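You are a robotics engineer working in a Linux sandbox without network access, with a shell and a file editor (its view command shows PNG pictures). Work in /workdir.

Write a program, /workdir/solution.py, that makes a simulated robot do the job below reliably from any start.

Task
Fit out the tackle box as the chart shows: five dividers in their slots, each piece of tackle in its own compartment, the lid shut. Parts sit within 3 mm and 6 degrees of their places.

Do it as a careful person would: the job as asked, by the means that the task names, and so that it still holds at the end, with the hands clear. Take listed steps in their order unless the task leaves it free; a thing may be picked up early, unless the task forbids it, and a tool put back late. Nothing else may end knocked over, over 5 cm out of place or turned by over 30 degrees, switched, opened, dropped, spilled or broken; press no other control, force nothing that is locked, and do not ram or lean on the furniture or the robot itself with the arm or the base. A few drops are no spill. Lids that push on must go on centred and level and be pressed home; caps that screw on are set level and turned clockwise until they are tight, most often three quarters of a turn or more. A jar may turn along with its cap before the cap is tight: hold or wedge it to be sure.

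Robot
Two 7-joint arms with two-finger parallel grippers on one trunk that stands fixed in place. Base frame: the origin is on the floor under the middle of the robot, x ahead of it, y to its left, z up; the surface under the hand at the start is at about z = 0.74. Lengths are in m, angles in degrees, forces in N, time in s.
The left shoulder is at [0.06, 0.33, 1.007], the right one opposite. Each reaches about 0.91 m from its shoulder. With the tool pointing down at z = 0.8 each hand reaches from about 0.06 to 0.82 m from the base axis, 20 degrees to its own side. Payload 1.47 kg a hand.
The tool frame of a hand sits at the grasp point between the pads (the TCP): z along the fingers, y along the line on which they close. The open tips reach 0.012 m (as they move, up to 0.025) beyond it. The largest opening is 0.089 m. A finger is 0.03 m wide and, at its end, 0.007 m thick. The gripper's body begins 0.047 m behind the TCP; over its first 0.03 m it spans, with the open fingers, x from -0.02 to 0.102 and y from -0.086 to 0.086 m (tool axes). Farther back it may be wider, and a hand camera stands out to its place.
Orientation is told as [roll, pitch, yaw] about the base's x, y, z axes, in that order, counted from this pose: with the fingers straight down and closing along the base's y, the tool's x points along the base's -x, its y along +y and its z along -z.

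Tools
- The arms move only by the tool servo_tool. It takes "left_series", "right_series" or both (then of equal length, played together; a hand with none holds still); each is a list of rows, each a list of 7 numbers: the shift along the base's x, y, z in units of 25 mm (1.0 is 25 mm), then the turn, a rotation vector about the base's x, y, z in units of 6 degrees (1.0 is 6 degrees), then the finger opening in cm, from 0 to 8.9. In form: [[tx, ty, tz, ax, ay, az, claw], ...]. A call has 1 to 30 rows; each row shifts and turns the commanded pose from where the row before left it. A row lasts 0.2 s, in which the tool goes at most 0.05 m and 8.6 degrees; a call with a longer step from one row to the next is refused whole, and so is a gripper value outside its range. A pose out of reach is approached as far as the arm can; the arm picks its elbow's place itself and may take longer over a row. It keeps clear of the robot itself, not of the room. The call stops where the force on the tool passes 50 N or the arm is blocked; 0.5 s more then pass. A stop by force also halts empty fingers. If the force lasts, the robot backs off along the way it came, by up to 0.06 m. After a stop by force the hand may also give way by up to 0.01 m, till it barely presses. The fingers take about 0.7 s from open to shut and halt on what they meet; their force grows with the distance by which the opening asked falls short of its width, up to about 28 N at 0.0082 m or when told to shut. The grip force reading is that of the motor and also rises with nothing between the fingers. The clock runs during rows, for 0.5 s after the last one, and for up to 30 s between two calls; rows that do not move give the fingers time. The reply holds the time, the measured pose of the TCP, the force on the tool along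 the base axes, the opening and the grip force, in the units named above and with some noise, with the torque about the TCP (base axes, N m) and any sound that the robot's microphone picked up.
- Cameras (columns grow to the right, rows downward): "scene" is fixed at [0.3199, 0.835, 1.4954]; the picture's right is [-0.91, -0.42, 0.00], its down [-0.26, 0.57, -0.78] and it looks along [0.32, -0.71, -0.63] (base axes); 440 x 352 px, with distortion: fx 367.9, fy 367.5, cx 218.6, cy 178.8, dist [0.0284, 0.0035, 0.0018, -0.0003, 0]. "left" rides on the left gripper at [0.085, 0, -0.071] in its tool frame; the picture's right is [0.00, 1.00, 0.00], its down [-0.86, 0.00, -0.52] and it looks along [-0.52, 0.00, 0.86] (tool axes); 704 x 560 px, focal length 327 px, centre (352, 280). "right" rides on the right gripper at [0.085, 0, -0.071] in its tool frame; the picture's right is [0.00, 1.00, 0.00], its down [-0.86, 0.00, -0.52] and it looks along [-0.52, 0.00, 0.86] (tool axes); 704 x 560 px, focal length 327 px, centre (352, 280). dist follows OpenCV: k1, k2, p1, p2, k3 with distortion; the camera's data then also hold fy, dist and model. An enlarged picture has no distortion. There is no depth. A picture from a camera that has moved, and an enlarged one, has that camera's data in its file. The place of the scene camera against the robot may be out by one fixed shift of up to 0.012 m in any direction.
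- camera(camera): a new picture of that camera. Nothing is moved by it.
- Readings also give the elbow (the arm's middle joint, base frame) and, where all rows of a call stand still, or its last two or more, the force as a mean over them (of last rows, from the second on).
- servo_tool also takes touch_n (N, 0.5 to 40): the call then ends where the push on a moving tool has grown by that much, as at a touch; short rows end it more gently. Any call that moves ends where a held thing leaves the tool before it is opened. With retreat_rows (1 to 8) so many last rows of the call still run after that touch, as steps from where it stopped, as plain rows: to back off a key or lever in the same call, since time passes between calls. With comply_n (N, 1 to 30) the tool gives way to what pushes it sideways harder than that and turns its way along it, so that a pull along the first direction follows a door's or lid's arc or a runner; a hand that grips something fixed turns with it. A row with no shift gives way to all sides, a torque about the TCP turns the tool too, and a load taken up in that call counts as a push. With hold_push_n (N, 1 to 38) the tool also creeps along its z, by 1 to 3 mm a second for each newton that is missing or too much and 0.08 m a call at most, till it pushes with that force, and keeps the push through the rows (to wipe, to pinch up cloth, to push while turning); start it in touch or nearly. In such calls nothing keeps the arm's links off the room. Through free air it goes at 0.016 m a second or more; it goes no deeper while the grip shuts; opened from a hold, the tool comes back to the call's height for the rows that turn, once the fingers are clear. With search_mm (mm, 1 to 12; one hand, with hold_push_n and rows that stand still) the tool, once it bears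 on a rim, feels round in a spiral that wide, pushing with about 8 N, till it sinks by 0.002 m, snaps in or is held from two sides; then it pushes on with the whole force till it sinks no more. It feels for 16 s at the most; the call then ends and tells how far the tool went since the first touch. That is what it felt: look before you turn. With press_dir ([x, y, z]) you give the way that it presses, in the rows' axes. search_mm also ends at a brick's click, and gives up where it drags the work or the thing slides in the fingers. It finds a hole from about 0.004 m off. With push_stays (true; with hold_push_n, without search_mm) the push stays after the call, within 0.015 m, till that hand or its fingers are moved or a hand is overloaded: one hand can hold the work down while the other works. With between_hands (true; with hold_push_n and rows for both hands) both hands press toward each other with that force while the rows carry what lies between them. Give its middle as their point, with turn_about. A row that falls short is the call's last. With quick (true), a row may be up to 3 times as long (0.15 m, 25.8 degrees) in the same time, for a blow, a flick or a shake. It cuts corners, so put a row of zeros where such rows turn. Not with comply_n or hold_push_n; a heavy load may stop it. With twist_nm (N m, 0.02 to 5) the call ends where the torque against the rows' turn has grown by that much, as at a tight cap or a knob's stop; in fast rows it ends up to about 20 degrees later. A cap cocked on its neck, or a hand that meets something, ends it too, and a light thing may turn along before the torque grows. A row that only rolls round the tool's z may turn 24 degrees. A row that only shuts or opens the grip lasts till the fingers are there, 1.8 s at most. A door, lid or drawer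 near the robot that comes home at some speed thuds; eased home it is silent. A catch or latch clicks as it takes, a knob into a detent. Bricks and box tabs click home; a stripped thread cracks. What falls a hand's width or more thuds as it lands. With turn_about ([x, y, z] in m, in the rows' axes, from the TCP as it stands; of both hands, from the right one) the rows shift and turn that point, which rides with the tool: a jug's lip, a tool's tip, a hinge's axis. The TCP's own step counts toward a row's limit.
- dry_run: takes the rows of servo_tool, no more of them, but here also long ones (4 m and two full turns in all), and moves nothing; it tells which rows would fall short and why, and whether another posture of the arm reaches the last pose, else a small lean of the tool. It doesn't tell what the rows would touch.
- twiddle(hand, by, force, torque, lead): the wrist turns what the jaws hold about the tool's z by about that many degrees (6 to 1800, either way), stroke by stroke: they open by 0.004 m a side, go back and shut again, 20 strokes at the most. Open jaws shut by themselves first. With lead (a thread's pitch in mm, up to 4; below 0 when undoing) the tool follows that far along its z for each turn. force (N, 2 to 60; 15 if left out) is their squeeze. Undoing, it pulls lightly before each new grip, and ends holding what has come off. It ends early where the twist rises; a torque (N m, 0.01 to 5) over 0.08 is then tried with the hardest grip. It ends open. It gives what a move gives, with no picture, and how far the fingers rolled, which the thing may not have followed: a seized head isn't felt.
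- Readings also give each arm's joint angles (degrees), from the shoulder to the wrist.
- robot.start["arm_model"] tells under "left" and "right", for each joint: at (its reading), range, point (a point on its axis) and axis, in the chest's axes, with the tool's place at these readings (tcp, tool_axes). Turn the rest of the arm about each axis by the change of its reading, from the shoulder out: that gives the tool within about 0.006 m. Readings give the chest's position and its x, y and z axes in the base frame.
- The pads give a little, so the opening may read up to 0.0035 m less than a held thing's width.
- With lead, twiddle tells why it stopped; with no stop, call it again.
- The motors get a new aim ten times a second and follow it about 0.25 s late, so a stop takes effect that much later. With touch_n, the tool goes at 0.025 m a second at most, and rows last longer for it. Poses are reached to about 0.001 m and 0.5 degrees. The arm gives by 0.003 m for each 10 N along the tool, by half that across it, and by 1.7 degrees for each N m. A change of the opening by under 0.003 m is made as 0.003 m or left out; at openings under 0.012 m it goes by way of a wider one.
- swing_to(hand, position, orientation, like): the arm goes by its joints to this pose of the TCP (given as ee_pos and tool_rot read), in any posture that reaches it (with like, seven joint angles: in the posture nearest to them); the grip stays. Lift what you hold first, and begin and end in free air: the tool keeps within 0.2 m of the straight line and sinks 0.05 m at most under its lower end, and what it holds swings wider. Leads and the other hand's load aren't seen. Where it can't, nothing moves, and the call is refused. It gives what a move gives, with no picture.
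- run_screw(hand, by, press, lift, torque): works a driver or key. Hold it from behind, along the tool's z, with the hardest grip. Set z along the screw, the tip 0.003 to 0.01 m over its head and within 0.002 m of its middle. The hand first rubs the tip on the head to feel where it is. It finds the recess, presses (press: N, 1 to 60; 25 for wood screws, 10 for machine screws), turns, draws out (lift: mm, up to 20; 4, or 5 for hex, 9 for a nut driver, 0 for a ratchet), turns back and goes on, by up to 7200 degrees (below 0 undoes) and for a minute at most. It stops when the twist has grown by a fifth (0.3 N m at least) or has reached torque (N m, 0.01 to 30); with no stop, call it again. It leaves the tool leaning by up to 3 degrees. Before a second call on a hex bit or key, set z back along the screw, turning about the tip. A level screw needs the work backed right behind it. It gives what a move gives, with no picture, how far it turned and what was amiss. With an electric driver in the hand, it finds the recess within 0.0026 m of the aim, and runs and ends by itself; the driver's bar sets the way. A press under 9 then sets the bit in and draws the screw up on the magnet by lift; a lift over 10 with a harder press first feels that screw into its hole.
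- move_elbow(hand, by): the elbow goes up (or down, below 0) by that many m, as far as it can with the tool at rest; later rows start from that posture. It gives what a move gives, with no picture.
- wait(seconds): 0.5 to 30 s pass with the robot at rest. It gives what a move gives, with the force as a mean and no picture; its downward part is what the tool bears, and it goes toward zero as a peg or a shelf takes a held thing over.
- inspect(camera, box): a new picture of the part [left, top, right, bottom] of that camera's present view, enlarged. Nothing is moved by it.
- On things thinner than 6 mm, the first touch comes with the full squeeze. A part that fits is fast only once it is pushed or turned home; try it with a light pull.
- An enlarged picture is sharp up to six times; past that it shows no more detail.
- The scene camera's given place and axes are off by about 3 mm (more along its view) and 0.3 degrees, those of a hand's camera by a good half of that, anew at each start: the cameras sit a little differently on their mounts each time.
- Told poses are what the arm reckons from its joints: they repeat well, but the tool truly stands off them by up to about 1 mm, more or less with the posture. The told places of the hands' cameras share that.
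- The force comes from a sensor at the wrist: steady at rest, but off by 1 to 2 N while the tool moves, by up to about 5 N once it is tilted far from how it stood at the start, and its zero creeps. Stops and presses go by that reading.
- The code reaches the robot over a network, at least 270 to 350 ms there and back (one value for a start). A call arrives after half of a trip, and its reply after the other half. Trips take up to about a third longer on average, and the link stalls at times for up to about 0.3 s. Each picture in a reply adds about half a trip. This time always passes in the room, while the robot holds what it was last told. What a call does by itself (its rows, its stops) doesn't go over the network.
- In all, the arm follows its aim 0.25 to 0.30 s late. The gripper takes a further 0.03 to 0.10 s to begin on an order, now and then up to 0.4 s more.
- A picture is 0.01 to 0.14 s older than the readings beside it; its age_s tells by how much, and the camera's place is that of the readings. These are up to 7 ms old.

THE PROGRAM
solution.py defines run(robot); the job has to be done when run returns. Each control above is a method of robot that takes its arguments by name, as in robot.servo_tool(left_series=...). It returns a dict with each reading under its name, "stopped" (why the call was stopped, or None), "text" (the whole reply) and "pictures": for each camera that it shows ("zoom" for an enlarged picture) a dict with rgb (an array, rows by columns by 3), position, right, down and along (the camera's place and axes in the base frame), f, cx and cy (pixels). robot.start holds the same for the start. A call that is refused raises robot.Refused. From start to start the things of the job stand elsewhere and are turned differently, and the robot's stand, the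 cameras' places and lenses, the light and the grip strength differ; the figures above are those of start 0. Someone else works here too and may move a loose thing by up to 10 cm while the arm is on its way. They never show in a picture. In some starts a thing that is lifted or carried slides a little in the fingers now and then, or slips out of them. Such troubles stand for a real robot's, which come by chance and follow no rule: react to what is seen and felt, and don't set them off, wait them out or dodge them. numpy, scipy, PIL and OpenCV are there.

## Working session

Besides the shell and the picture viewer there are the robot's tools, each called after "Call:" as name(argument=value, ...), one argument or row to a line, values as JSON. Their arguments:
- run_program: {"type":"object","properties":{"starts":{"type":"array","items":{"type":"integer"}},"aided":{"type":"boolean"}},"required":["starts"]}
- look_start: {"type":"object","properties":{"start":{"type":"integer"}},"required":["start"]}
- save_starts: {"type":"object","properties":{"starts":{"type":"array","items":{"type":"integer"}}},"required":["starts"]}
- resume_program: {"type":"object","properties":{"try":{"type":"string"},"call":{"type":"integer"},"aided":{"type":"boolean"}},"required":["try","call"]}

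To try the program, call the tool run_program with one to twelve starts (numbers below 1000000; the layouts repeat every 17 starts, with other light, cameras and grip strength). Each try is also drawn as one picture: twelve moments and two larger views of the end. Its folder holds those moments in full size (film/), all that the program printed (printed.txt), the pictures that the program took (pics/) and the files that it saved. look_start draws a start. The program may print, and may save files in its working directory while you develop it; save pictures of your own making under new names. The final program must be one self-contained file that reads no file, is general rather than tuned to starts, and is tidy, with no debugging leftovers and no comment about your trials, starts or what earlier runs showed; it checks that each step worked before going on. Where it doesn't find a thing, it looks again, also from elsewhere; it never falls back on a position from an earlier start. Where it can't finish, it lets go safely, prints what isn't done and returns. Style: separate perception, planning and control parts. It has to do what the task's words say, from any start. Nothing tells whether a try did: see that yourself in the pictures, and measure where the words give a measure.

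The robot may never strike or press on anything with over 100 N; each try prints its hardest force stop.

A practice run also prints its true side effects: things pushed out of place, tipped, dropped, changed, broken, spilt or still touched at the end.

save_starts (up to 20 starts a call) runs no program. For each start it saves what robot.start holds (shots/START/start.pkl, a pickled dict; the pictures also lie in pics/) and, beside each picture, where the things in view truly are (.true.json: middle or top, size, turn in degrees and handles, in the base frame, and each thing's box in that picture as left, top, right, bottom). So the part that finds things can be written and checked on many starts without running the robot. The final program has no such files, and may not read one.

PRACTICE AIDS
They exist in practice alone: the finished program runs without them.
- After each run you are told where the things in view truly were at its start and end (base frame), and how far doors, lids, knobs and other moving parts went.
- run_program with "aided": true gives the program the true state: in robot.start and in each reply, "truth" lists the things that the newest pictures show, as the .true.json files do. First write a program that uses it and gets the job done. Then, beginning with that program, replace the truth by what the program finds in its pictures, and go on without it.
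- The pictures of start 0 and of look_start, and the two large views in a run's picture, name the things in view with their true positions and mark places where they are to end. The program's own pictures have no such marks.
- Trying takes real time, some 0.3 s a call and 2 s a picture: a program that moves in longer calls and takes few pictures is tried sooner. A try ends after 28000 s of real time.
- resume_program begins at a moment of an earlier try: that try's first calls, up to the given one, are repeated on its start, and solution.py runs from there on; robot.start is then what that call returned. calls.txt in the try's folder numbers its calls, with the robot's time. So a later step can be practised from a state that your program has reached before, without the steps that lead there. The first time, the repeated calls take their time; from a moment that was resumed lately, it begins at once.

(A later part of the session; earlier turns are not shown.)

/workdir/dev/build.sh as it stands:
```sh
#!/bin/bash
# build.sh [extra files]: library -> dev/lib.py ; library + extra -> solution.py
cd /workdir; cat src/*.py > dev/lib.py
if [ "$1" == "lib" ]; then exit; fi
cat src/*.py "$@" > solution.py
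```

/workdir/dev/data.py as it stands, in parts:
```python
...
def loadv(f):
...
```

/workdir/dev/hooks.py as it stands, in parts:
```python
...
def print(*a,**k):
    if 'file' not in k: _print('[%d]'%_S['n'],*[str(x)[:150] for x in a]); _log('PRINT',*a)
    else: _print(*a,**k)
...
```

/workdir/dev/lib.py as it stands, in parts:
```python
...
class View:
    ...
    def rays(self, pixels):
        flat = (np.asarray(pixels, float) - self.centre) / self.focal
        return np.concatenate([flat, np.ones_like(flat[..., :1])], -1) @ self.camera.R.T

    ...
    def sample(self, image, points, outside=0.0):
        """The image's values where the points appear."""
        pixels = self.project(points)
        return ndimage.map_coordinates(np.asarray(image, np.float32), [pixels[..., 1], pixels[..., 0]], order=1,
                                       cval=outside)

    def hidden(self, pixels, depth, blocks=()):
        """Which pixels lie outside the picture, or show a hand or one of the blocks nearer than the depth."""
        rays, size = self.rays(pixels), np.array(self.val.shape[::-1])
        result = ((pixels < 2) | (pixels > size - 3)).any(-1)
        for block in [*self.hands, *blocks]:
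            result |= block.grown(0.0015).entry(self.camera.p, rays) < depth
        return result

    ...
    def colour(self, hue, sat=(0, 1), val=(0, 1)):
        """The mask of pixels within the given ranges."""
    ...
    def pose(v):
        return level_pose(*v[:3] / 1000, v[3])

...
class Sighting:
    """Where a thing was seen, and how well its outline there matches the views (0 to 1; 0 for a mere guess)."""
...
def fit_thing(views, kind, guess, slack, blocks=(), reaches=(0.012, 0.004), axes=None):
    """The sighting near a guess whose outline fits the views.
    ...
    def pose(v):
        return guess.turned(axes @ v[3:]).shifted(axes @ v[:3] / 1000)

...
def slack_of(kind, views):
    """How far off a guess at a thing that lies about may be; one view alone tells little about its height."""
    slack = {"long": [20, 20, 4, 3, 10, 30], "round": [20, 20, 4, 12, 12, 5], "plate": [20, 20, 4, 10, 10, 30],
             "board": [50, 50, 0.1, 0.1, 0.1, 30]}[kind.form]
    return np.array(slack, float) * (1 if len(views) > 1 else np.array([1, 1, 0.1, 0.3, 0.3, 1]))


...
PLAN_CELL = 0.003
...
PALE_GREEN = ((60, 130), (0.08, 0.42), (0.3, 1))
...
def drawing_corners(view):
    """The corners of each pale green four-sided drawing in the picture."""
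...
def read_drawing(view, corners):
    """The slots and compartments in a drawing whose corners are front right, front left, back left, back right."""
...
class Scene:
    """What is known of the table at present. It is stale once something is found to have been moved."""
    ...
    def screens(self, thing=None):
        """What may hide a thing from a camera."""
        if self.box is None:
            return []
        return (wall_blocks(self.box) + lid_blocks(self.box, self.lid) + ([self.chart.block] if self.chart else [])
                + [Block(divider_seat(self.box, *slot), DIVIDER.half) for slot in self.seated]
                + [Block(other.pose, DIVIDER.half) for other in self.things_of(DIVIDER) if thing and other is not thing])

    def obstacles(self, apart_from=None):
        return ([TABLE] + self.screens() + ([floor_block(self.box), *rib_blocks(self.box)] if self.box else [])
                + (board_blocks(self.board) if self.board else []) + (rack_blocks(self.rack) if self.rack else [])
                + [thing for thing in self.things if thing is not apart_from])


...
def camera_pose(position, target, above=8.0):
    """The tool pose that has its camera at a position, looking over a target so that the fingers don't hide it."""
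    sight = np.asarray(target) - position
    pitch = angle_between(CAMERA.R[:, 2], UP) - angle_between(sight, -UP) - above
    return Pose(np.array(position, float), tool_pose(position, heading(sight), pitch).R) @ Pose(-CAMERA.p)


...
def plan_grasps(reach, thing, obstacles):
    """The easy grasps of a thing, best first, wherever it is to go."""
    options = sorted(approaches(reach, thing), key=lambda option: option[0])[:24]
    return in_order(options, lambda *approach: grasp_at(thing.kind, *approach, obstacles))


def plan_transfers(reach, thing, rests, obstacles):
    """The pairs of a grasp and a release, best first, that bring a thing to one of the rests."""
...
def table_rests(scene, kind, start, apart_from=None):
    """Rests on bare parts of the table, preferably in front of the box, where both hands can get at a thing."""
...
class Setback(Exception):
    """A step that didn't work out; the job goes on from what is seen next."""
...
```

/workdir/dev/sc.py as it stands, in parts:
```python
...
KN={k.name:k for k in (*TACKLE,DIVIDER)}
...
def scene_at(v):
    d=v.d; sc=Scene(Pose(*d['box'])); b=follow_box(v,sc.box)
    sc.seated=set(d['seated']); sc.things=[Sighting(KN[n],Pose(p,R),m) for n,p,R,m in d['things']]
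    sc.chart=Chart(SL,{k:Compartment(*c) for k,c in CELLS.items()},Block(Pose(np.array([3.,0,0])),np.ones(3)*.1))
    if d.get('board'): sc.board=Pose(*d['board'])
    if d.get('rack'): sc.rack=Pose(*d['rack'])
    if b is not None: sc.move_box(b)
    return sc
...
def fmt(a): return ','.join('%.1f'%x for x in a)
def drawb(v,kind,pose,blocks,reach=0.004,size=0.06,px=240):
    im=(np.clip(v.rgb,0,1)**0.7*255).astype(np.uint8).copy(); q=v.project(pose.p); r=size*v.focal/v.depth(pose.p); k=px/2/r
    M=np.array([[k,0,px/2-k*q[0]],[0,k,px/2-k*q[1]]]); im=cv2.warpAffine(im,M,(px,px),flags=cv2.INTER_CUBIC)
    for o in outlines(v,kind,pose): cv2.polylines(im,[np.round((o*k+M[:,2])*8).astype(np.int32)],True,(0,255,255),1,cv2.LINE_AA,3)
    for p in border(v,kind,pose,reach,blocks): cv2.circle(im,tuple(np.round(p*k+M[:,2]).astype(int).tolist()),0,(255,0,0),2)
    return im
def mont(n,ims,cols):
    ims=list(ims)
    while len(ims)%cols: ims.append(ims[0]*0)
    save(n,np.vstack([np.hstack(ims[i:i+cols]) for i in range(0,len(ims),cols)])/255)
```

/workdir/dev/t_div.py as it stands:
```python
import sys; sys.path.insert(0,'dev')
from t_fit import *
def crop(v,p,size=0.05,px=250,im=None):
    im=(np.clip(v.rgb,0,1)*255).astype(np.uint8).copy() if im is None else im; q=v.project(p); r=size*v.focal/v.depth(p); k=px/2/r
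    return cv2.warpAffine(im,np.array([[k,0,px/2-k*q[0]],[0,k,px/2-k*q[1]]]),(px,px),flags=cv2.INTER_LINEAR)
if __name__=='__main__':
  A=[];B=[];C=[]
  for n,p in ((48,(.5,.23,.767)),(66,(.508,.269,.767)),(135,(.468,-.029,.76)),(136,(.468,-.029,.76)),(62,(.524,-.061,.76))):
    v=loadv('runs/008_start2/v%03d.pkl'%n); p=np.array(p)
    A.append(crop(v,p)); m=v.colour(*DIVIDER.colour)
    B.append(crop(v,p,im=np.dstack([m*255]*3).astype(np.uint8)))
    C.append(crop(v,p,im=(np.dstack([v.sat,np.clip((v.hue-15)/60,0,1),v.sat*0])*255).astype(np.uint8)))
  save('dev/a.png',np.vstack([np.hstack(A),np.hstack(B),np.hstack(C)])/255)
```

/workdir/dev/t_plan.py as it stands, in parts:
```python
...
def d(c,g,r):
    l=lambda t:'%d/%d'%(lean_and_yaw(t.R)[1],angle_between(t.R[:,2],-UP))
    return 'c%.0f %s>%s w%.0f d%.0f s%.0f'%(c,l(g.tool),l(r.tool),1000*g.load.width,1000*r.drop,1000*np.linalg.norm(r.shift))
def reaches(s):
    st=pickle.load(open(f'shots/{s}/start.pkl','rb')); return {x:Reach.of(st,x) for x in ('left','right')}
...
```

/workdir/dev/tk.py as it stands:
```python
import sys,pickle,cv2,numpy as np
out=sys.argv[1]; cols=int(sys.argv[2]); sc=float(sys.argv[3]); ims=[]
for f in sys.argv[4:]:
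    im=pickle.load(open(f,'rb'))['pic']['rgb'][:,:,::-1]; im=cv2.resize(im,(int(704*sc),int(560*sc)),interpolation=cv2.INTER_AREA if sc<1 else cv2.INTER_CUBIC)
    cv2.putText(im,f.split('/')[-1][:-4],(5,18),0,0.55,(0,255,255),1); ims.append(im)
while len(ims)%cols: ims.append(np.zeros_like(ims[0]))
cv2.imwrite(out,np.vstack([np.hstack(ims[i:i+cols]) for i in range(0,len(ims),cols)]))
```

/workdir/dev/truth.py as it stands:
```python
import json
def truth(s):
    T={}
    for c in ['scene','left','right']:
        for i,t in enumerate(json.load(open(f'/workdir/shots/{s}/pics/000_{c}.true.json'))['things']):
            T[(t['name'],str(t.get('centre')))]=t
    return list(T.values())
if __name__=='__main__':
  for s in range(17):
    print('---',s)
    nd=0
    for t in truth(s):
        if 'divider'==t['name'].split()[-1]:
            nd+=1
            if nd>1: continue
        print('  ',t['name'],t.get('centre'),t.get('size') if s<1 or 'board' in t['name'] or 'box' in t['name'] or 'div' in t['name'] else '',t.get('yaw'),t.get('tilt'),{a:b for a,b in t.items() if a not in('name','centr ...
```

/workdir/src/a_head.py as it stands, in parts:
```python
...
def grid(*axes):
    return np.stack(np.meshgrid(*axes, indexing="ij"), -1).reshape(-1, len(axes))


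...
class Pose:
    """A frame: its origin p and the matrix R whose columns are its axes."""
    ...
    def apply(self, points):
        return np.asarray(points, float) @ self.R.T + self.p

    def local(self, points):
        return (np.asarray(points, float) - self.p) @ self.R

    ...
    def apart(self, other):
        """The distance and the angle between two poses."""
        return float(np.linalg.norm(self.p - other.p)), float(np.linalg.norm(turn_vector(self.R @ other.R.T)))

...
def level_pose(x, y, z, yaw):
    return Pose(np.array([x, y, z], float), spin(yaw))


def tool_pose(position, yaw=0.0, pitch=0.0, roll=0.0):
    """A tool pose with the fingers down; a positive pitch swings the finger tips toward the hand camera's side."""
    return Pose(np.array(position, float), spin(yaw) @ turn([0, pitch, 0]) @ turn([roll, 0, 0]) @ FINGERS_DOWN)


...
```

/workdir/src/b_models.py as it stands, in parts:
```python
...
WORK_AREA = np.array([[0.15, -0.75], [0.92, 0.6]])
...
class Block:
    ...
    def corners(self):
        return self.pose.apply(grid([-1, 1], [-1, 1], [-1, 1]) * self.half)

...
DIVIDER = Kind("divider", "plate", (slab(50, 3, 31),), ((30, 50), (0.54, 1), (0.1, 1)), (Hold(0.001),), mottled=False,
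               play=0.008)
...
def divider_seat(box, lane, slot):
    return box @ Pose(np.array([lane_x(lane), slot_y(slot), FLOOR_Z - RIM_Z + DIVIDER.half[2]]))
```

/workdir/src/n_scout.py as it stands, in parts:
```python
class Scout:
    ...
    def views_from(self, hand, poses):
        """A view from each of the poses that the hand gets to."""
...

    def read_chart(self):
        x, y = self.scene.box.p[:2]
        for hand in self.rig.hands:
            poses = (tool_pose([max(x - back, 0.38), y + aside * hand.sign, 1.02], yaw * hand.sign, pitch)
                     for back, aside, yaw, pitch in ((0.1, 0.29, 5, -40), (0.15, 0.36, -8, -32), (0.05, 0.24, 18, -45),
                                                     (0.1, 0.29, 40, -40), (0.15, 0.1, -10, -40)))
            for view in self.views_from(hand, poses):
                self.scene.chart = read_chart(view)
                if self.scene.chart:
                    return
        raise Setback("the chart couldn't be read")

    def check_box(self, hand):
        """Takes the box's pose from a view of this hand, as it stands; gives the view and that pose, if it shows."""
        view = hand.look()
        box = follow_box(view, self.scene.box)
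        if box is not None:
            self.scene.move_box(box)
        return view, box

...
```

Call:
run_program(
  starts=[2,5],
  aided=true,
)

```text
start 2: the program ran to its end; ended at 272 s after 125 calls; force stops 0; side effects: none; picture: runs/016_start2/film.png
truly, at the start (base frame, m): tackle box middle [0.518, 0.013, 0.758], turned -85.0 degrees; yellow divider middle [0.523, 0.347, 0.767], turned -101.0 degrees; yellow divider middle [0.515, 0.308, 0.767], turned -101.0 degrees; yellow divider middle [0.508, 0.269, 0.767], turned -101.0 degrees; yellow divider middle [0.5, 0.23, 0.767], turned -101.0 degrees; yellow divider middle [0.492, 0.19, 0.767], turned -101.0 degrees; green minnow lure middle [0.434, -0.44, 0.748], turned 11.0 degrees; pink pencil lure middle [0.49, -0.235, 0.76], turned -90.0 degrees; orange crank lure middle [0.48, -0.354, 0.76], turned -90.0 degrees; red popper lure middle [0.379, -0.087, 0.748], turned -86.0 degrees; bell sinker middle [0.533, -0.355, 0.763], turned -90.0 degrees; purple bead tub middle [0.43, -0.183, 0.763], turned -149.0 degrees; white float middle [0.671, -0.182, 0.748], turned 26.0 degrees; blue leader spool middle [0.598, -0.442, 0.748], turned -54.0 degrees; tackle box lid middle [0.652, 0.025, 0.847], turned to 125.0 degrees (shut 0.0, open 125.0); divider board middle [0.508, 0.269, 0.75], turned -101.0 degrees
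truly, at the end (base frame, m): tackle box middle [0.518, 0.012, 0.758], turned -85.0 degrees; yellow divider middle [0.523, 0.347, 0.767], turned -101.0 degrees; yellow divider middle [0.515, 0.308, 0.767], turned -101.0 degrees; yellow divider middle [0.508, 0.269, 0.767], turned -101.0 degrees; yellow divider middle [0.5, 0.23, 0.767], turned -101.0 degrees; yellow divider middle [0.525, -0.063, 0.759], turned -85.0 degrees; green minnow lure middle [0.434, -0.44, 0.748], turned 11.0 degrees; pink pencil lure middle [0.49, -0.235, 0.76], turned -90.0 degrees; orange crank lure middle [0.48, -0.354, 0.76], turned -90.0 degrees; red popper lure middle [0.379, -0.087, 0.748], turned -86.0 degrees; bell sinker middle [0.538, -0.076, 0.755], turned 145.0 degrees; purple bead tub middle [0.43, -0.183, 0.763], turned -149.0 degrees; white float middle [0.671, -0.182, 0.748], turned 26.0 degrees; blue leader spool middle [0.598, -0.442, 0.748], turned -54.0 degrees; tackle board middle [0.515, -0.285, 0.75], turned -90.0 degrees; divider board middle [0.508, 0.269, 0.75], turned -101.0 degrees
truly, parts that move: tackle box lid turns from 0 (shut) to 125 (open) degrees: 125 at the start, -0 to 125 on the way, -0 at the end
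END min -177,-500,-3 y96 t0 | pen -103,-186,9 y-5 t0 | cra -70,-437,9 y-5 t0 | pop -147,-68,-3 y-1 t0 | sin 12,6,0 t0 | bea -51,-282,9 t0 | flo 190,-225,-4 y111 t19 | lea 94,-383,-3 t0 lid []
[125] Not done: the divider in lane 1, slot 1; the divider in lane 1, slot 4; the divider in lane 2, slot 2; the divider in lane 3, slot 3; the minnow; the 
calls 125 t 271.7 real 153

start 5: the program ran to its end; ended at 584 s after 291 calls; force stops 0; side effects: none; picture: runs/016_start5/film.png
truly, at the start (base frame, m): tackle box middle [0.492, 0.032, 0.758], turned -88.0 degrees; yellow divider middle [0.441, 0.376, 0.767], turned -65.0 degrees; yellow divider middle [0.457, 0.339, 0.767], turned -65.0 degrees; yellow divider middle [0.474, 0.303, 0.767], turned -65.0 degrees; yellow divider middle [0.49, 0.267, 0.767], turned -65.0 degrees; yellow divider middle [0.507, 0.23, 0.767], turned -65.0 degrees; green minnow lure middle [0.367, -0.247, 0.76], turned 93.0 degrees; pink pencil lure middle [0.44, -0.185, 0.76], turned -90.0 degrees; orange crank lure middle [0.43, -0.304, 0.76], turned -90.0 degrees; red popper lure middle [0.345, -0.351, 0.758], turned -6.0 degrees; bell sinker middle [0.483, -0.305, 0.763], turned -90.0 degrees; purple bead tub middle [0.516, -0.396, 0.751], turned 0.0 degrees; white float middle [0.554, -0.316, 0.76], turned 60.0 degrees; blue leader spool middle [0.353, -0.074, 0.748], turned -169.0 degrees; tackle box lid middle [0.627, 0.037, 0.847], turned to 125.0 degrees (shut 0.0, open 125.0); tackle board middle [0.465, -0.235, 0.75], turned -90.0 degrees
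truly, at the end (base frame, m): tackle box middle [0.492, 0.032, 0.758], turned -88.0 degrees; yellow divider middle [0.436, 0.377, 0.767], turned -64.0 degrees; yellow divider middle [0.453, 0.343, 0.768], turned -64.0 degrees; yellow divider middle [0.471, 0.306, 0.767], turned -64.0 degrees; yellow divider middle [0.488, 0.27, 0.767], turned -64.0 degrees; yellow divider middle [0.569, 0.176, 0.741], turned 135.0 degrees; green minnow lure middle [0.367, -0.247, 0.76], turned 93.0 degrees; pink pencil lure middle [0.44, -0.185, 0.76], turned -90.0 degrees; orange crank lure middle [0.43, -0.304, 0.76], turned -90.0 degrees; red popper lure middle [0.345, -0.351, 0.758], turned -6.0 degrees; bell sinker middle [0.483, -0.305, 0.763], turned -90.0 degrees; purple bead tub middle [0.516, -0.396, 0.751], turned 0.0 degrees; white float middle [0.554, -0.316, 0.76], turned 60.0 degrees; blue leader spool middle [0.353, -0.074, 0.748], turned -169.0 degrees; divider board middle [0.471, 0.305, 0.75], turned -64.0 degrees; tackle board middle [0.465, -0.235, 0.75], turned -90.0 degrees
truly, parts that move: tackle box lid turns from 0 (shut) to 125 (open) degrees: 125 at the start, 125 to 125 on the way, 125 at the end
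[30] Setback: the chart couldn't be read.
[60] Setback: the chart couldn't be read.
[90] Setback: the chart couldn't be read.
[106] Setback: the divider has moved.
[136] Setback: the divider slipped out.
[165] shove divider True
[184] shove divider True
[198] shove divider True
[215] shove divider True
[226] shove divider True
[238] shove divider True
[244] shove divider False
[244] shove divider False
[244] Setback: no way to take the divider was found.
[250] shove divider False
[250] shove divider False
[250] Setback: no way to take the divider was found.
[256] shove divider False
[256] shove divider False
[256] Setback: no way to take the divider was found.
[267] shove divider True
[278] shove divider True
[290] shove divider False
[290] shove divider False
[290] Setback: no way to take the divider was found.
Traceback (most recent call last):
  File "solution.py", line 2560, in run
    _main(job)
    ~~~~~^^^^^
  File "solution.py", line 2569, in _main
    job.persist(job.pack,SINKER,False,tries=4)
    ~~~~~~~~~~~^^^^^^^^^^^^^^^^^^^^^^^^^^^^^^^
  File "solution.py", line 2329, in persist
    if self.attempt(step, *arguments):
       ~~~~~~~~~~~~^^^^^^^^^^^^^^^^^^
  File "solution.py", line 2542, in _a
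    return _att(self,g,*a)
  File "solution.py", line 2318, in attempt
    return step(*arguments)
  File "solution.py", line 2540, in g
    try: return step(*a)
                ~~~~^^^^
  File "solution.py", line 2405, in pack
    scene, cell = self.scene, self.scene.chart.compartments[kind]
                              ^^^^^^^^^^^^^^^^^^^^^^^^^^^^^
AttributeError: 'NoneType' object has no attribute 'compartments'

[291] Not done: the dividers; the tackle; the lid.
calls 291 t 583.7 real 316
```

```bash
cd /workdir && cut -c1-190 runs/016_start2/log.txt | sed -n '4,60p'; echo; cut -c1-190 runs/016_start5/log.txt | sed -n '1,34p'; sed -n '45,200p' src/f_chart.py
```

```text
[32 59s] cal right [-0.0004 -0.0008  0.0013] [-0.11 -0.16  0.37] [0.5184 0.0142 0.776 ] 4.7
[42 76s] survey right False min 0.86 pen 0.89 cra 0.87 pop 0.86 sin 0.78 bea 0.89 flo 0.77 lea 0.90 board 516,-284,746 rack 507,269,746
[46 100s] choose divider 6s left 491,190,791 y169 l0 open 21/3.0 -> 525,-61,783 y-175 l0 drop 0 shift 0
[48 105s] confirm True m0.77 err -0,-0,1 yaw 1 tilt 0/0
[53 115s] picked gap 0.0029
[59 119s] in_hand True err -1,-0,-0 yaw -0 tilt 1/0 moved 0.7mm 1.1deg gap 0.0029
[60 127s] let go 524,-63,783 y-175 l1 drop 1 F [0.0, 0.1, 1.2]
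[66 132s] slot (1, 5) True err -1,-1,-0 yaw -0 tilt 0/0
[72 141s] inspect True sinker m0.84 err 0,1,0 yaw 0 tilt 0/0  [69, 72]
[75 148s] choose sinker 3s right 533,-354,782 y-180 l0 open 40/22.3 -> 524,-83,774 y95 l0 drop 0 shift 0
[77 150s] confirm True m0.85 err 0,0,0 yaw 0 tilt 0/0
[82 160s] picked gap 0.0223
[88 166s] in_hand True err 1,-1,-0 yaw 0 tilt 0/0 moved 0.0mm 0.0deg gap 0.0223
[89 171s] let go 525,-82,774 y95 l0 drop 0 F [0.0, -0.1, -0.8]
[99 188s] inspect True sinker m0.76 err 0,1,0 yaw 0 tilt 0/0 OFF 12,6 y-1 [95, 99]
[99 188s] choose sinker 6s None
[104 206s] lid 124.5 []
[112 238s]   reply ['heard: click']
[118 248s] lid 0.5 []
[125 272s] PRINT Not done: the divider in lane 1, slot 1; the divider in lane 1, slot 4; the divider in lane 2, slot 2; the divider in lane 3, slot 3; the minnow; the pencil; the crank; the 

[9 13s] cal left [ 0.0013  0.0001 -0.0038] [ 0.03 -0.06  0.28] [0.4923 0.0311 0.776 ] 1.9
[30 46s] PRINT Setback: the chart couldn't be read.
[39 62s] cal left [ 0.0016  0.0003 -0.0039] [ 0.05 -0.15  0.46] [0.4923 0.031  0.776 ] 1.7
[60 95s] PRINT Setback: the chart couldn't be read.
[69 112s] cal left [ 0.0014 -0.0001 -0.0038] [-0.02 -0.04  0.23] [0.4923 0.0312 0.776 ] 1.9
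[90 145s] PRINT Setback: the chart couldn't be read.
[100 158s] survey left False div 0.69 div 0.74 div 0.76 div 0.77 div 0.72 board None rack 474,302,746
[104 184s] choose divider 6s left 507,228,791 y-156 l0 open 21/3.0 -> 495,-44,783 y-178 l0 drop 0 shift 0
[106 190s] confirm False m0.69 err -0,-2,1 yaw -1 tilt 0/0
[106 190s] PRINT Setback: the divider has moved.
[112 198s] slot (1, 5) False err -12,-274,-8 yaw -23 tilt 0/0
[125 222s] inspect True divider m0.88 err -3,2,-6 yaw 1 tilt 6/0  [125]
[128 226s] choose divider 2s left 496,225,790 y26 l17 open 21/3.0 -> 506,-43,798 y-178 l16 drop 10 shift 0
[130 231s] confirm True m0.47 err -2,2,-6 yaw 1 tilt 6/0
[135 241s] picked gap 0.003
[136 243s]   reply ['stopped in row 8 (left hand): the held thing left the tool; the commanded pose is now the measured one']
[136 243s] PRINT Setback: the divider slipped out.
[144 260s] slot (1, 5) False err -18,-223,18 yaw -49 tilt 0/90
[154 276s] survey left False div 0.75 div 0.74 div 0.76 div 0.73 div 0.90 board None rack 471,304,746
[160 296s] inspect True divider m0.93 err 0,-1,0 yaw -18 tilt 90/90  [157, 160]
[160 296s] choose divider 0s None
[160 296s] choose divider 1s None
[165 309s] PRINT shove divider True
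[179 333s] inspect True divider m0.92 err 0,-1,0 yaw -16 tilt 90/90  [175, 179]
[179 333s] choose divider 0s None
[179 333s] choose divider 1s None
[184 349s] PRINT shove divider True
[193 360s] inspect True divider m0.92 err 1,-1,0 yaw -16 tilt 90/90  [190, 193]
[193 360s] choose divider 0s None
[193 360s] choose divider 1s None
[198 371s] PRINT shove divider True
[210 388s] inspect True divider m0.93 err 0,-1,1 yaw -16 tilt 90/90  [207, 210]
[210 388s] choose divider 0s None
[210 388s] choose divider 1s None
            yield sharpen_corners(corners.astype(float), contour[:, 0].astype(float))


def sharpen_corners(corners, contour):
    """Where the lines meet that fit the contour along each of the four sides."""
    lines = []
    for start, end in zip(corners, np.roll(corners, -1, 0)):
        offsets = np.abs((contour - start) @ (unit(end - start)[::-1] * [1, -1]))
        *along, x, y = cv2.fitLine(contour[offsets < 4].astype(np.float32), cv2.DIST_HUBER, 0, 0.01, 0.01)[:, 0]
        lines.append(np.cross([x, y, 1], [x + along[0], y + along[1], 1]))
    meetings = np.cross(np.roll(lines, 1, 0), lines)
    return meetings[:, :2] / meetings[:, 2:]


def read_drawing(view, corners):
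    """The slots and compartments in a drawing whose corners are front right, front left, back left, back right."""
    outline = (BOX_HALF - WALL) * [[-1, -1], [-1, 1], [1, 1], [1, -1]]
    to_picture = cv2.getPerspectiveTransform(outline.astype(np.float32), corners.astype(np.float32))

    def shown(mask, middle, half):
        points = grid(*(np.arange(m - h, m + h, 0.0005) for m, h in zip(middle, half)))
        columns, rows = cv2.perspectiveTransform(points[None], to_picture)[0].T
        return points, ndimage.map_coordinates(mask.astype(np.uint8), [rows, columns], order=0) > 0

    def solid(mask):
        return cv2.morphologyEx(mask.astype(np.uint8), cv2.MORPH_OPEN, disc(2))

    yellow = view.colour((30, 55), (0.5, 1), (0.3, 1))
    if shown(yellow, (-BOX_HALF[0] - 0.006, 0), (0.006, 0.015))[1].mean() < 0.25:
        return None
    slots = [(lane, slot) for lane in range(LANES) for slot in range(1, SLOTS + 1)
             if shown(yellow, (lane_x(lane), slot_y(slot)), (0.018, 0.005))[1].mean() > 0.12]
    cells = []
    for lane in range(LANES):
        ends = [0, *(slot for row, slot in slots if row == lane), SLOTS + 1]
        cells += [Compartment(lane, left, right) for left, right in zip(ends, ends[1:])]
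    paper = view.colour(*PALE_GREEN) & (cv2.fillConvexPoly(np.zeros(view.val.shape), corners.astype(np.int32), 1) > 0)
    white = (view.val > 0.8 * np.median(view.val[paper])) & (view.sat < 0.2) & ~view.colour(
        (50, 140), (0.6 * np.median(view.sat[paper]), 1))
    grey = (view.val < 0.75 * np.median(view.val[paper])) & (view.sat < 0.25) & ~paper
    inks = [solid({FLOAT: white, SINKER: grey}.get(kind, view.colour(*kind.colour))) for kind in TACKLE]
    areas = np.array([[shown(ink, cell.middle[:2], cell.half - 0.002)[1].sum() for cell in cells] for ink in inks])
    kinds, places = linear_sum_assignment(-np.sqrt(areas))
    if len(kinds) < len(TACKLE) or areas[kinds, places].min() < 150:
        return None
    compartments = {}
    for kind, ink, cell in zip(TACKLE, inks, (cells[place] for place in places)):
        points, body = shown(ink, cell.middle[:2], cell.half - 0.002)
        if kind is FLOAT:
            sign = -shown(view.colour(*kind.colour), cell.middle[:2], cell.half - 0.002)[1].astype(float)
        elif kind is POPPER:
            sign = shown(solid(white), cell.middle[:2], cell.half - 0.002)[1]
        else:
            shade = shown(view.val < 0.6 * np.median(view.val[ink > 0]), cell.middle[:2], cell.half - 0.002)[1]
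            spread = (points - points[body].mean(0)) / points[body].std(0)
            sign = shade & (np.linalg.norm(spread, axis=1) < 1.7)
        leftward = (sign * (points[:, 1] - points[body, 1].mean())).sum()
        compartments[kind] = replace(cell, head=1 if leftward >= 0 else -1)
    return slots, compartments


def chart_block(view, corners):
    """The room that the chart and its stand take up."""
    outline = np.pad(DRAWING_HALF * [[-1, -1], [-1, 1], [1, 1], [1, -1]], ((0, 0), (0, 1)))
    _, rotation, position = cv2.solvePnP(outline, (corners - view.centre) / view.focal, np.eye(3), None,
                                         flags=cv2.SOLVEPNP_IPPE)
    sheet = view.camera @ Pose(position[:, 0], cv2.Rodrigues(rotation)[0])
    return Block.spanning((-0.15, -0.205, 0.003), (0.165, 0.205, -0.03), sheet)


def read_chart(view):
    """The chart, or None where the view doesn't show all of it clearly."""
    for corners in drawing_corners(view):
        sides = np.linspace(corners, np.roll(corners, 1, 0), 12).reshape(-1, 2)
        if view.hidden(sides + 0.03 * (sides - corners.mean(0)), 0.2).any():
            continue
        if cv2.contourArea(corners.astype(np.float32), oriented=True) < 0:
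            corners = corners[::-1]
        for turned in (np.roll(corners, steps, 0) for steps in range(4)):
            reading = read_drawing(view, turned)
            if reading and len(reading[0]) == DIVIDER_COUNT:
                return Chart(*reading, chart_block(view, turned))
    return None
```

```bash
cd /workdir && python dev/tk.py dev/a.png 5 0.4 $(ls runs/016_start5/v0[0-3]*.pkl | sed -n 4,13p)
```

```text
(no output)
```

View /workdir/dev/a.png

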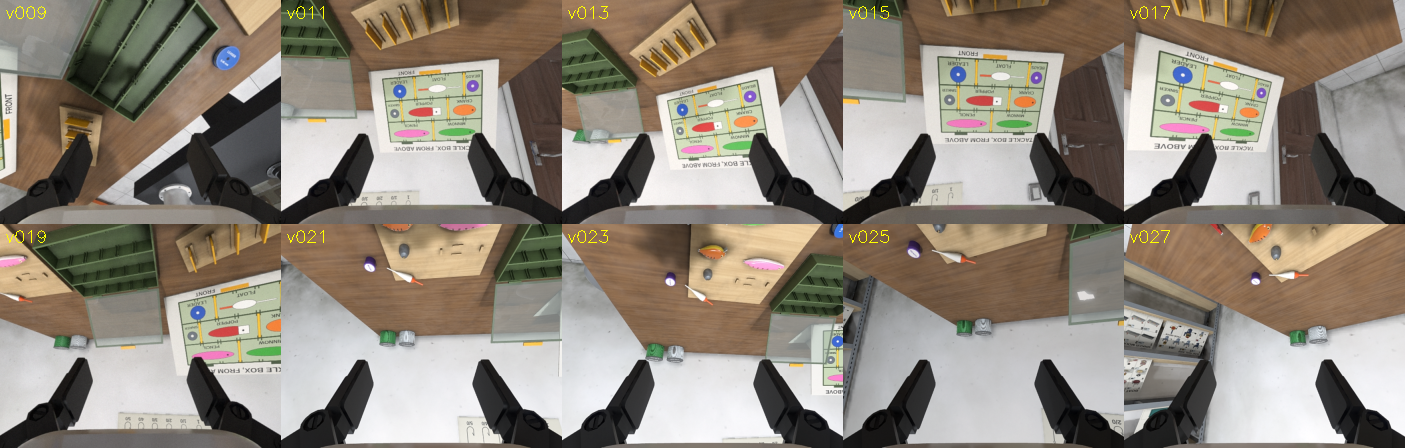

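```bash
cd /workdir && cat > dev/t4.py <<'E'
from sc import *
import lib
ims=[]
for n in (11,15):
    v=loadv('runs/016_start5/v%03d.pkl'%n); print(v.d['white'])
    cs=list(drawing_corners(v)); print(n,len(cs),[c.round().tolist() for c in cs])
    im=(np.clip(v.rgb,0,1)*255).astype(np.uint8); m=v.colour(*PALE_GREEN); im2=im.copy(); im2[m]=(255,0,255)
    ims+=[im[80:430,150:600],im2[80:430,150:600]]
    for c in cs:
        sides = np.linspace(c, np.roll(c, 1, 0), 12).reshape(-1, 2)
        print('hidden',v.hidden(sides + 0.03 * (sides - c.mean(0)), 0.2).sum())
        if cv2.contourArea(c.astype(np.float32), oriented=True) < 0: c=c[::-1]
        print([ (r and r[0]) for r in (read_drawing(v,np.roll(c,s,0)) for s in range(4))])
mont('dev/a.png',[cv2.resize(i,None,fx=1.5,fy=1.5) for i in ims],2)
E
python dev/t4.py
```

```text
[1.0354855  1.0035667  0.96094763]
11 1 [[[504.0, 175.0], [502.0, 332.0], [274.0, 354.0], [254.0, 197.0]]]
hidden 3
[None, None, None, None]
[1.0354855  1.0035667  0.96094763]
15 1 [[[237.0, 141.0], [513.0, 156.0], [484.0, 331.0], [246.0, 330.0]]]
hidden 2
[[(0, 1), (0, 4), (1, 2), (1, 5), (2, 3)], None, None, None]
```

View /workdir/dev/a.png

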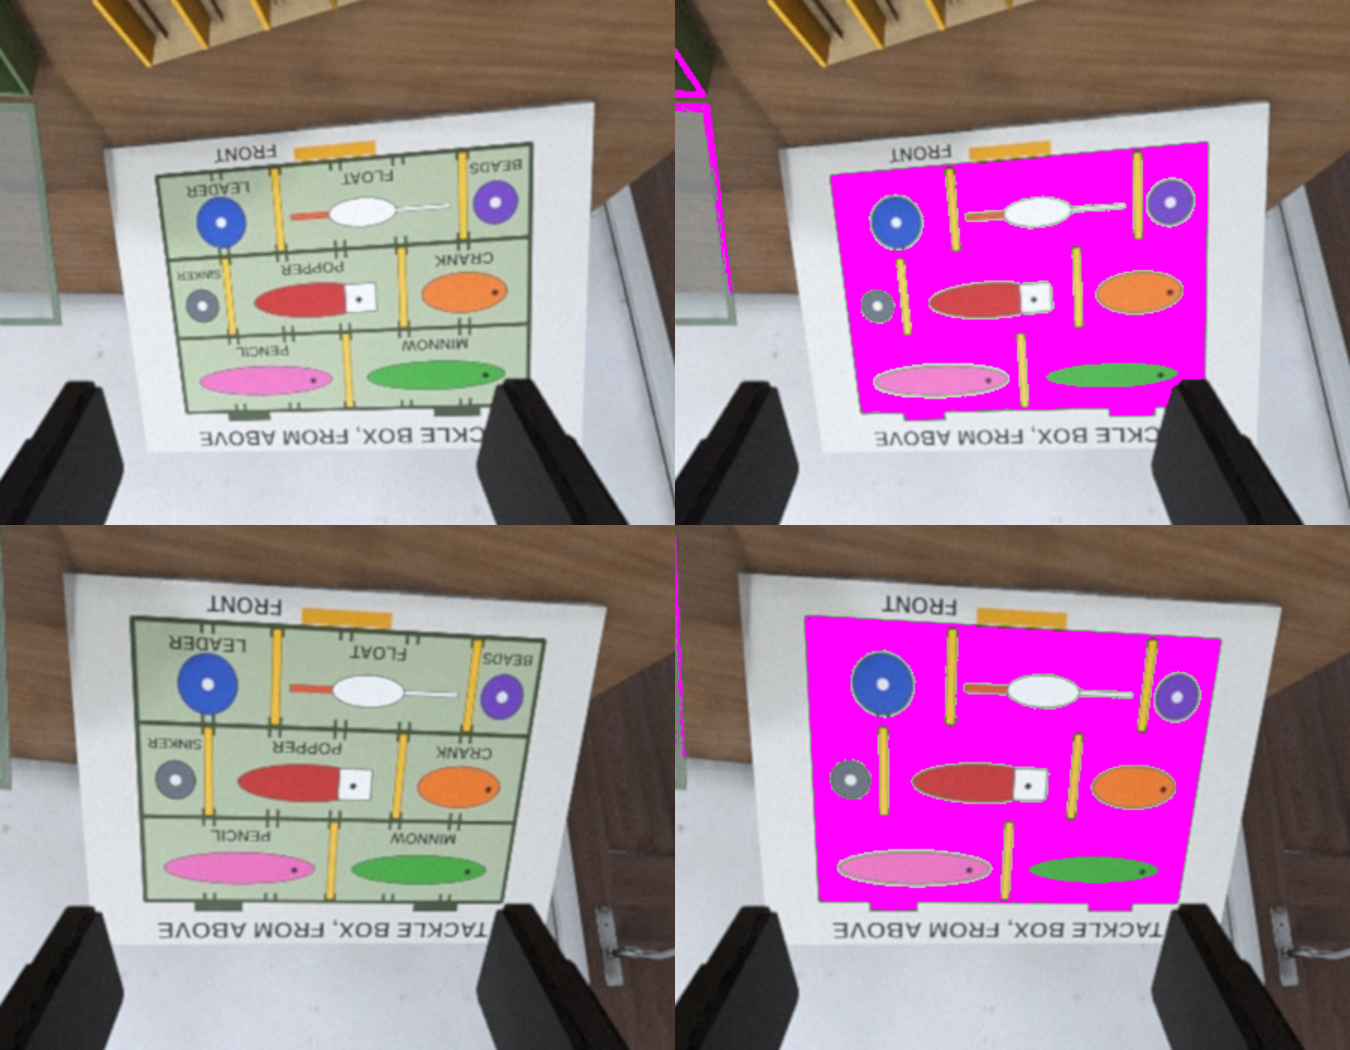

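```bash
cd /workdir && python - <<'E'
p='src/n_scout.py'
s=open(p).read(); a=s.index('    def read_chart(self)'); b=s.index('    def check_box')
s=s[:a]+'''    def chart_views(self, hand):
        """Views toward the back of the table; one that shows a drawing is followed by one aimed right at it."""
        x, y = self.scene.box.p[:2]
        poses = (tool_pose([max(x - back, 0.38), y + aside * hand.sign, 1.02], yaw * hand.sign, pitch)
                 for back, aside, yaw, pitch in ((0.1, 0.29, 5, -49), (0.15, 0.36, -8, -42), (0.05, 0.24, 18, -54),
                                                 (0.1, 0.29, 40, -45), (0.15, 0.1, -10, -45)))
        for view in self.views_from(hand, poses):
            yield view
            aims = [view.camera.p + view.rays(corners.mean(0)) for corners in drawing_corners(view)]
            yield from self.views_from(hand, (camera_pose(view.camera.p, aim, 16.0) for aim in aims[:1]))

    def read_chart(self):
        charts = (read_chart(view) for hand in self.rig.hands for view in self.chart_views(hand))
        self.scene.chart = next(filter(None, charts), None)
        if self.scene.chart is None:
            raise Setback("the chart couldn't be read")

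'''+s[b:]
open(p,'w').write(s)
E
dev/build.sh lib; ls runs/016_start5/v1[0-3]*.pkl | cut -c17-20 | tr '\n' ' '; cat > dev/t4.py <<'E'
from sc import *
ims=[]
for n in (106,115,119,122,125,130):
    f='runs/016_start5/v%03d.pkl'%n
    if not glob.glob(f): continue
    v=loadv(f); d=v.d
    things=[Sighting(KN[n],Pose(p,R),m) for n,p,R,m in d['things']]; sc=Scene(Pose(*d['box'])); sc.things=things
    th=min(things,key=lambda t:np.linalg.norm(t.pose.p-[.507,.23,.767])); B=sc.screens(th)
    now=fit_thing([v],DIVIDER,th.pose,slack_of(DIVIDER,[v]),B,(0.006,0.004)); print(n,fmt(th.pose.p*1000),'m%.2f'%now.match,fmt(th.pose.local(now.pose.p)*1000),'%.0f'%now.pose.apart(th.pose)[1])
    ims.append(drawb(v,DIVIDER,th.pose,B,0.006,0.07,330))
mont('dev/a.png',ims,3)
E
python dev/t4.py
```

```text
v100 v106 v109 v112 v115 v118 v122 v125 v130 106 506.6,228.2,767.5 m0.43 0.1,-0.4,0.0 2
115 506.6,228.2,767.5 m0.55 1.1,-0.6,0.0 4
122 490.1,265.6,767.5 m0.00 0.0,0.0,0.0 0
125 510.7,225.6,760.3 m0.02 -0.7,8.5,0.0 1
130 504.4,232.4,761.1 m0.77 -3.4,2.9,0.0 3
```

View /workdir/dev/a.png

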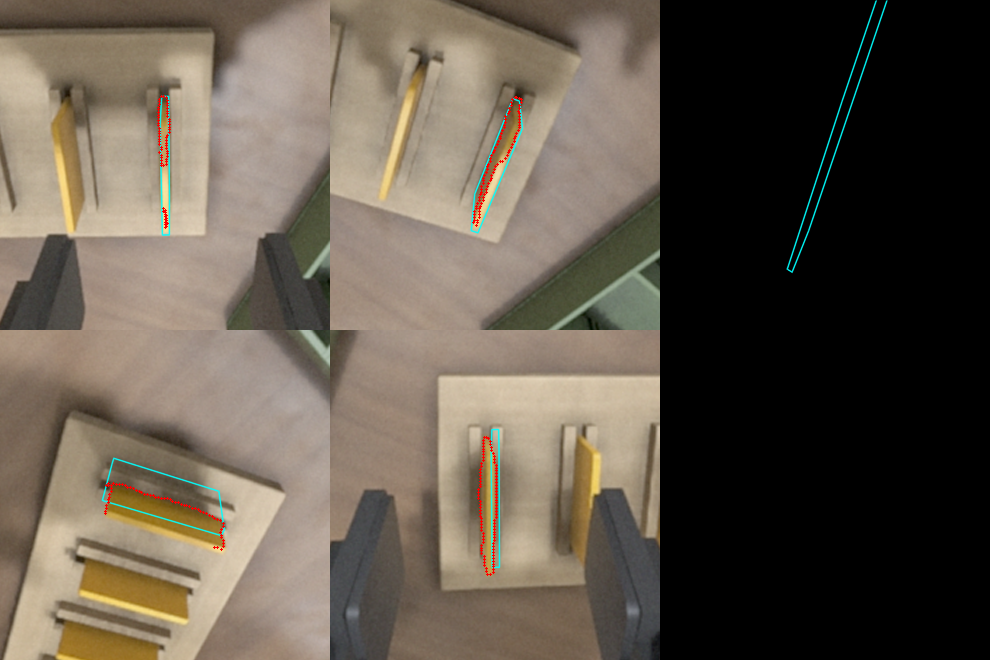

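```bash
cd /workdir && cat > dev/t4.py <<'E'
from sc import *
from t_plan import reaches,d as dsc
for run,n,p in (('016_start5',106,(.507,.2295,.767,25)),('016_start5',115,(.507,.2295,.767,25)),('013_start2',65,None)):
    v=loadv('runs/%s/v%03d.pkl'%(run,n))
    pose=level_pose(*p) if p else divider_seat(scene_at(v).box,1,5)
    pts=pose.apply(grid(np.linspace(-.022,.022,8),[0.0],[0.0155]))
    print(n,'hue',fmt(v.sample(v.hue,pts)),'sat',fmt(100*v.sample(v.sat,pts)),'val',fmt(100*v.sample(v.val,pts)))
    if p:
        pts=pose.apply(grid(np.linspace(-.04,.04,5),[0.018],[-0.0155])); print('  wood hue',fmt(v.sample(v.hue,pts)),'sat',fmt(100*v.sample(v.sat,pts)),'val',fmt(100*v.sample(v.val,pts)))
for f in sorted(glob.glob('runs/0*/v0[0-4]*.pkl'))[::9]:
    v=loadv(f); m=v.colour((43,60),(0.3,1),(0.75,1))&~v.colour(*DIVIDER.colour); m2=v.colour((42,60),(0.25,1),(0.7,1))&~v.colour(*DIVIDER.colour); print(m.sum(),m2.sum(),end=' | ')
v=loadv('runs/016_start5/v175.pkl'); sc=scene_at(v); R=reaches(5)
ax=[np.arange(l,h,PLAN_CELL) for l,h in WORK_AREA.T]; pl=np.ones((len(ax[0]),len(ax[1]))); pl[ax[0]<sc.box.p[0]-.19]=0
sc.bare={'x':ndimage.distance_transform_edt(np.pad(pl,1))[1:-1,1:-1]*PLAN_CELL}
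th=min(sc.things,key=lambda t:t.pose.p[2]); print(th.pose.p,th.pose.R.round(2))
rests=table_rests(sc,DIVIDER,th.pose,th); print(len(rests),[c for c,g in islice(plan_grasps(R['left'],th,sc.obstacles(th)),5)])
p=next(plan_transfers(R['left'],th,rests,sc.obstacles(th)),None); print(p and dsc(p[0],*p[1]))
E
python dev/t4.py; python dev/tk.py dev/a.png 3 0.6 runs/016_start5/v{154,157,160}.pkl
```

```text
106 hue 43.1,41.1,42.6,41.5,36.9,37.7,37.4,38.3 sat 53.7,52.6,49.4,45.4,48.6,58.8,59.0,62.3 val 93.0,91.8,89.2,87.9,77.4,62.9,58.0,58.1
  wood hue 34.1,35.0,35.1,33.1,36.1 sat 25.5,24.2,25.7,35.5,37.4 val 75.0,66.1,60.1,37.7,42.7
115 hue 41.3,41.1,42.0,40.7,41.2,38.0,39.5,38.6 sat 56.0,53.5,47.9,44.5,43.8,57.9,74.2,75.1 val 86.7,86.9,87.4,87.0,86.4,78.0,56.0,53.1
  wood hue 35.6,34.3,36.8,34.4,35.3 sat 26.4,24.1,25.5,27.0,34.4 val 69.0,61.8,55.0,60.8,51.0
65 hue 48.0,47.4,38.9,38.3,38.5,38.6,38.7,39.2 sat 61.2,60.0,65.7,67.8,65.7,69.6,68.4,75.1 val 96.0,95.9,93.6,84.6,83.7,80.9,78.8,70.9
15 332 | 752 983 | 0 0 | 498 712 | 0 0 | 0 0 | 0 0 | 0 3 | 180 448 | 0 0 | 6 111 | 110 220 | 601 954 | [0.51828691 0.18470109 0.73632669] [[-0.86 -0.06 -0.51]
 [-0.51 -0.05  0.86]
 [-0.08  1.    0.01]]
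153 []
None
```

View /workdir/dev/a.png

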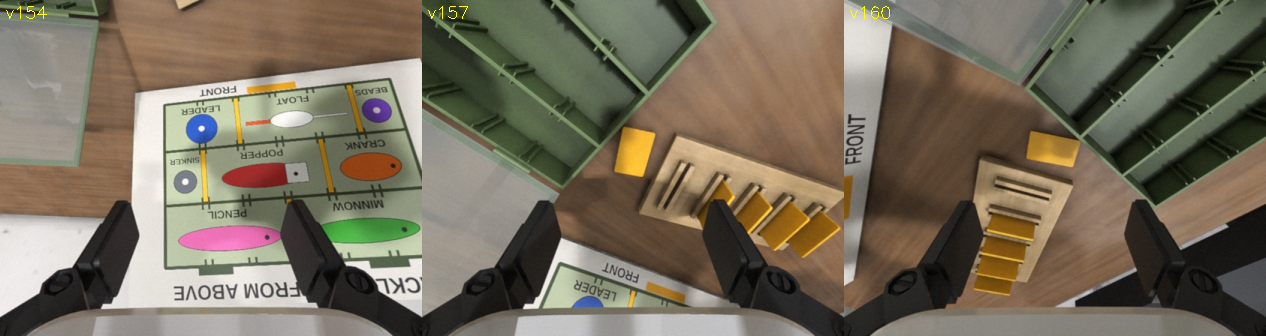

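```bash
cd /workdir && sed -n '87,94p' runs/016_start2/calls.txt; cat > solution.py <<'E'
import numpy as np
def run(robot):
    def show(tag,r):
        T=robot.camera(camera='right').get('truth') or []
        s=[t for t in T if 'sinker' in t['name']]; b=[t for t in T if t['name']=='tackle box']
        print(tag,r['right_ee_pos'],r['right_finger_gap'],r['right_grip_force'],r['right_ft_force'],s and (s[0]['centre'],s[0]['tilt']),b and (b[0]['centre'],b[0]['tilt']))
    show('start',robot.start)
    show('open',robot.servo_tool(right_series=[[0,0,0,0,0,0,2.31]]))
    for i in range(4): show('up',robot.servo_tool(right_series=[[0,0,0.11,0,0,0,2.31]]))
    show('narrow',robot.servo_tool(right_series=[[0,0,0,0,0,0,2.01]]))
    for i in range(3): show('up',robot.servo_tool(right_series=[[0,0,0.3,0,0,0,2.01]]))
E
```

```text
87 166.7 s camera
88 167.3 s inspect
89 170.7 s servo_tool
90 172.3 s servo_tool
91 173.8 s servo_tool
92 175.4 s servo_tool
93 175.8 s dry_run
94 177.6 s servo_tool
```

Call:
resume_program(
  try="016_start2",
  call=89,
  aided=true,
)

```text
start 2: the program ran to its end; ended at 186 s after 19 calls; force stops 0; side effects: kit sinker is still touched; picture: runs/017_start2/film.png
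truly, at the start (base frame, m): tackle box middle [0.518, 0.013, 0.758], turned -85.0 degrees; yellow divider middle [0.523, 0.347, 0.767], turned -101.0 degrees; yellow divider middle [0.515, 0.308, 0.767], turned -101.0 degrees; yellow divider middle [0.508, 0.269, 0.767], turned -101.0 degrees; yellow divider middle [0.5, 0.23, 0.767], turned -101.0 degrees; yellow divider middle [0.492, 0.19, 0.767], turned -101.0 degrees; green minnow lure middle [0.434, -0.44, 0.748], turned 11.0 degrees; pink pencil lure middle [0.49, -0.235, 0.76], turned -90.0 degrees; orange crank lure middle [0.48, -0.354, 0.76], turned -90.0 degrees; red popper lure middle [0.379, -0.087, 0.748], turned -86.0 degrees; bell sinker middle [0.533, -0.355, 0.763], turned -90.0 degrees; purple bead tub middle [0.43, -0.183, 0.763], turned -149.0 degrees; white float middle [0.671, -0.182, 0.748], turned 26.0 degrees; blue leader spool middle [0.598, -0.442, 0.748], turned -54.0 degrees; tackle box lid middle [0.652, 0.025, 0.847], turned to 125.0 degrees (shut 0.0, open 125.0); divider board middle [0.508, 0.269, 0.75], turned -101.0 degrees
truly, at the end (base frame, m): tackle box middle [0.518, 0.011, 0.758], turned -85.0 degrees; yellow divider middle [0.523, 0.347, 0.767], turned -101.0 degrees; yellow divider middle [0.515, 0.308, 0.767], turned -101.0 degrees; yellow divider middle [0.508, 0.269, 0.767], turned -101.0 degrees; yellow divider middle [0.5, 0.23, 0.767], turned -101.0 degrees; yellow divider middle [0.524, -0.064, 0.759], turned -85.0 degrees; green minnow lure middle [0.434, -0.44, 0.748], turned 11.0 degrees; pink pencil lure middle [0.49, -0.235, 0.76], turned -90.0 degrees; orange crank lure middle [0.48, -0.354, 0.76], turned -90.0 degrees; red popper lure middle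 [0.379, -0.087, 0.748], turned -86.0 degrees; bell sinker middle [0.525, -0.082, 0.788], turned -176.0 degrees; purple bead tub middle [0.43, -0.183, 0.763], turned -149.0 degrees; white float middle [0.671, -0.182, 0.748], turned 26.0 degrees; tackle box lid middle [0.652, 0.023, 0.847], turned to 125.0 degrees (shut 0.0, open 125.0); tackle board middle [0.515, -0.285, 0.75], turned -90.0 degrees; divider board middle [0.508, 0.269, 0.75], turned -101.0 degrees
truly, parts that move: tackle box lid turns from 0 (shut) to 125 (open) degrees: 125 at the start, 125 to 125 on the way, 125 at the end
start [0.5249, -0.082, 0.774] 0.0223 28.3 [0.0, -0.1, -0.8] ([0.525, -0.082, 0.756], 0) ([0.517, 0.013, 0.758], 0)
open [0.5251, -0.082, 0.774] 0.024 0.1 [0.1, -0.1, -0.1] ([0.525, -0.082, 0.756], 0) ([0.517, 0.013, 0.758], 0)
up [0.525, -0.0822, 0.7747] 0.024 0.0 [0.0, -0.5, -3.1] ([0.525, -0.082, 0.757], 0) ([0.517, 0.012, 0.759], 0)
up [0.5248, -0.0821, 0.7781] 0.024 0.0 [-0.2, 0.0, -3.8] ([0.525, -0.082, 0.76], 1) ([0.517, 0.012, 0.76], 1)
up [0.5253, -0.0822, 0.7813] 0.024 0.2 [0.1, -0.1, -4.0] ([0.525, -0.082, 0.763], 1) ([0.518, 0.012, 0.762], 2)
up [0.5252, -0.0824, 0.7838] 0.024 0.0 [-0.2, -0.1, -3.8] ([0.525, -0.082, 0.765], 1) ([0.517, 0.011, 0.764], 3)
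narrow [0.525, -0.0817, 0.7847] 0.0223 16.1 [-0.2, -0.1, -0.2] ([0.525, -0.081, 0.766], 1) ([0.518, 0.011, 0.758], 0)
up [0.525, -0.0819, 0.7922] 0.0223 16.3 [-0.1, -0.3, -0.9] ([0.525, -0.081, 0.773], 1) ([0.518, 0.011, 0.758], 0)
up [0.5249, -0.082, 0.7995] 0.0223 16.7 [-0.1, -0.2, -1.0] ([0.525, -0.081, 0.781], 1) ([0.518, 0.011, 0.758], 0)
up [0.5253, -0.0822, 0.8078] 0.0223 15.8 [-0.1, -0.2, -1.0] ([0.525, -0.082, 0.789], 1) ([0.518, 0.011, 0.758], 0)
```

```bash
cd /workdir && cat > solution.py <<'E'
import numpy as np
def run(robot):
    def show(tag,r,pic=False):
        T=robot.camera(camera='right').get('truth') or [] if pic else []
        s=[t for t in T if 'sinker' in t['name']]; b=[t for t in T if t['name']=='tackle box']
        print(tag,r['right_ee_pos'][2],r['right_finger_gap'],r['right_grip_force'],r['right_ft_force'][2],s and s[0]['centre'],b and (b[0]['centre'],b[0]['tilt']))
    g=lambda a,z=0: robot.servo_tool(right_series=[[0,0,z,0,0,0,a]])
    for a in (2.2,2.24,2.27,2.3,2.31,2.34):
        g(0); show('ask %.2f'%a,g(a))
    g(0); show('1.95',g(1.95)); show('2.27',g(2.27))
    g(0); show('2.31',g(2.31)); show('2.27',g(2.27))
    g(0); show('2.27',g(2.27))
    for z in (0.11,0.2,0.4,0.6): show('up',g(2.27,z),True)
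E
```

```text
(no output)
```

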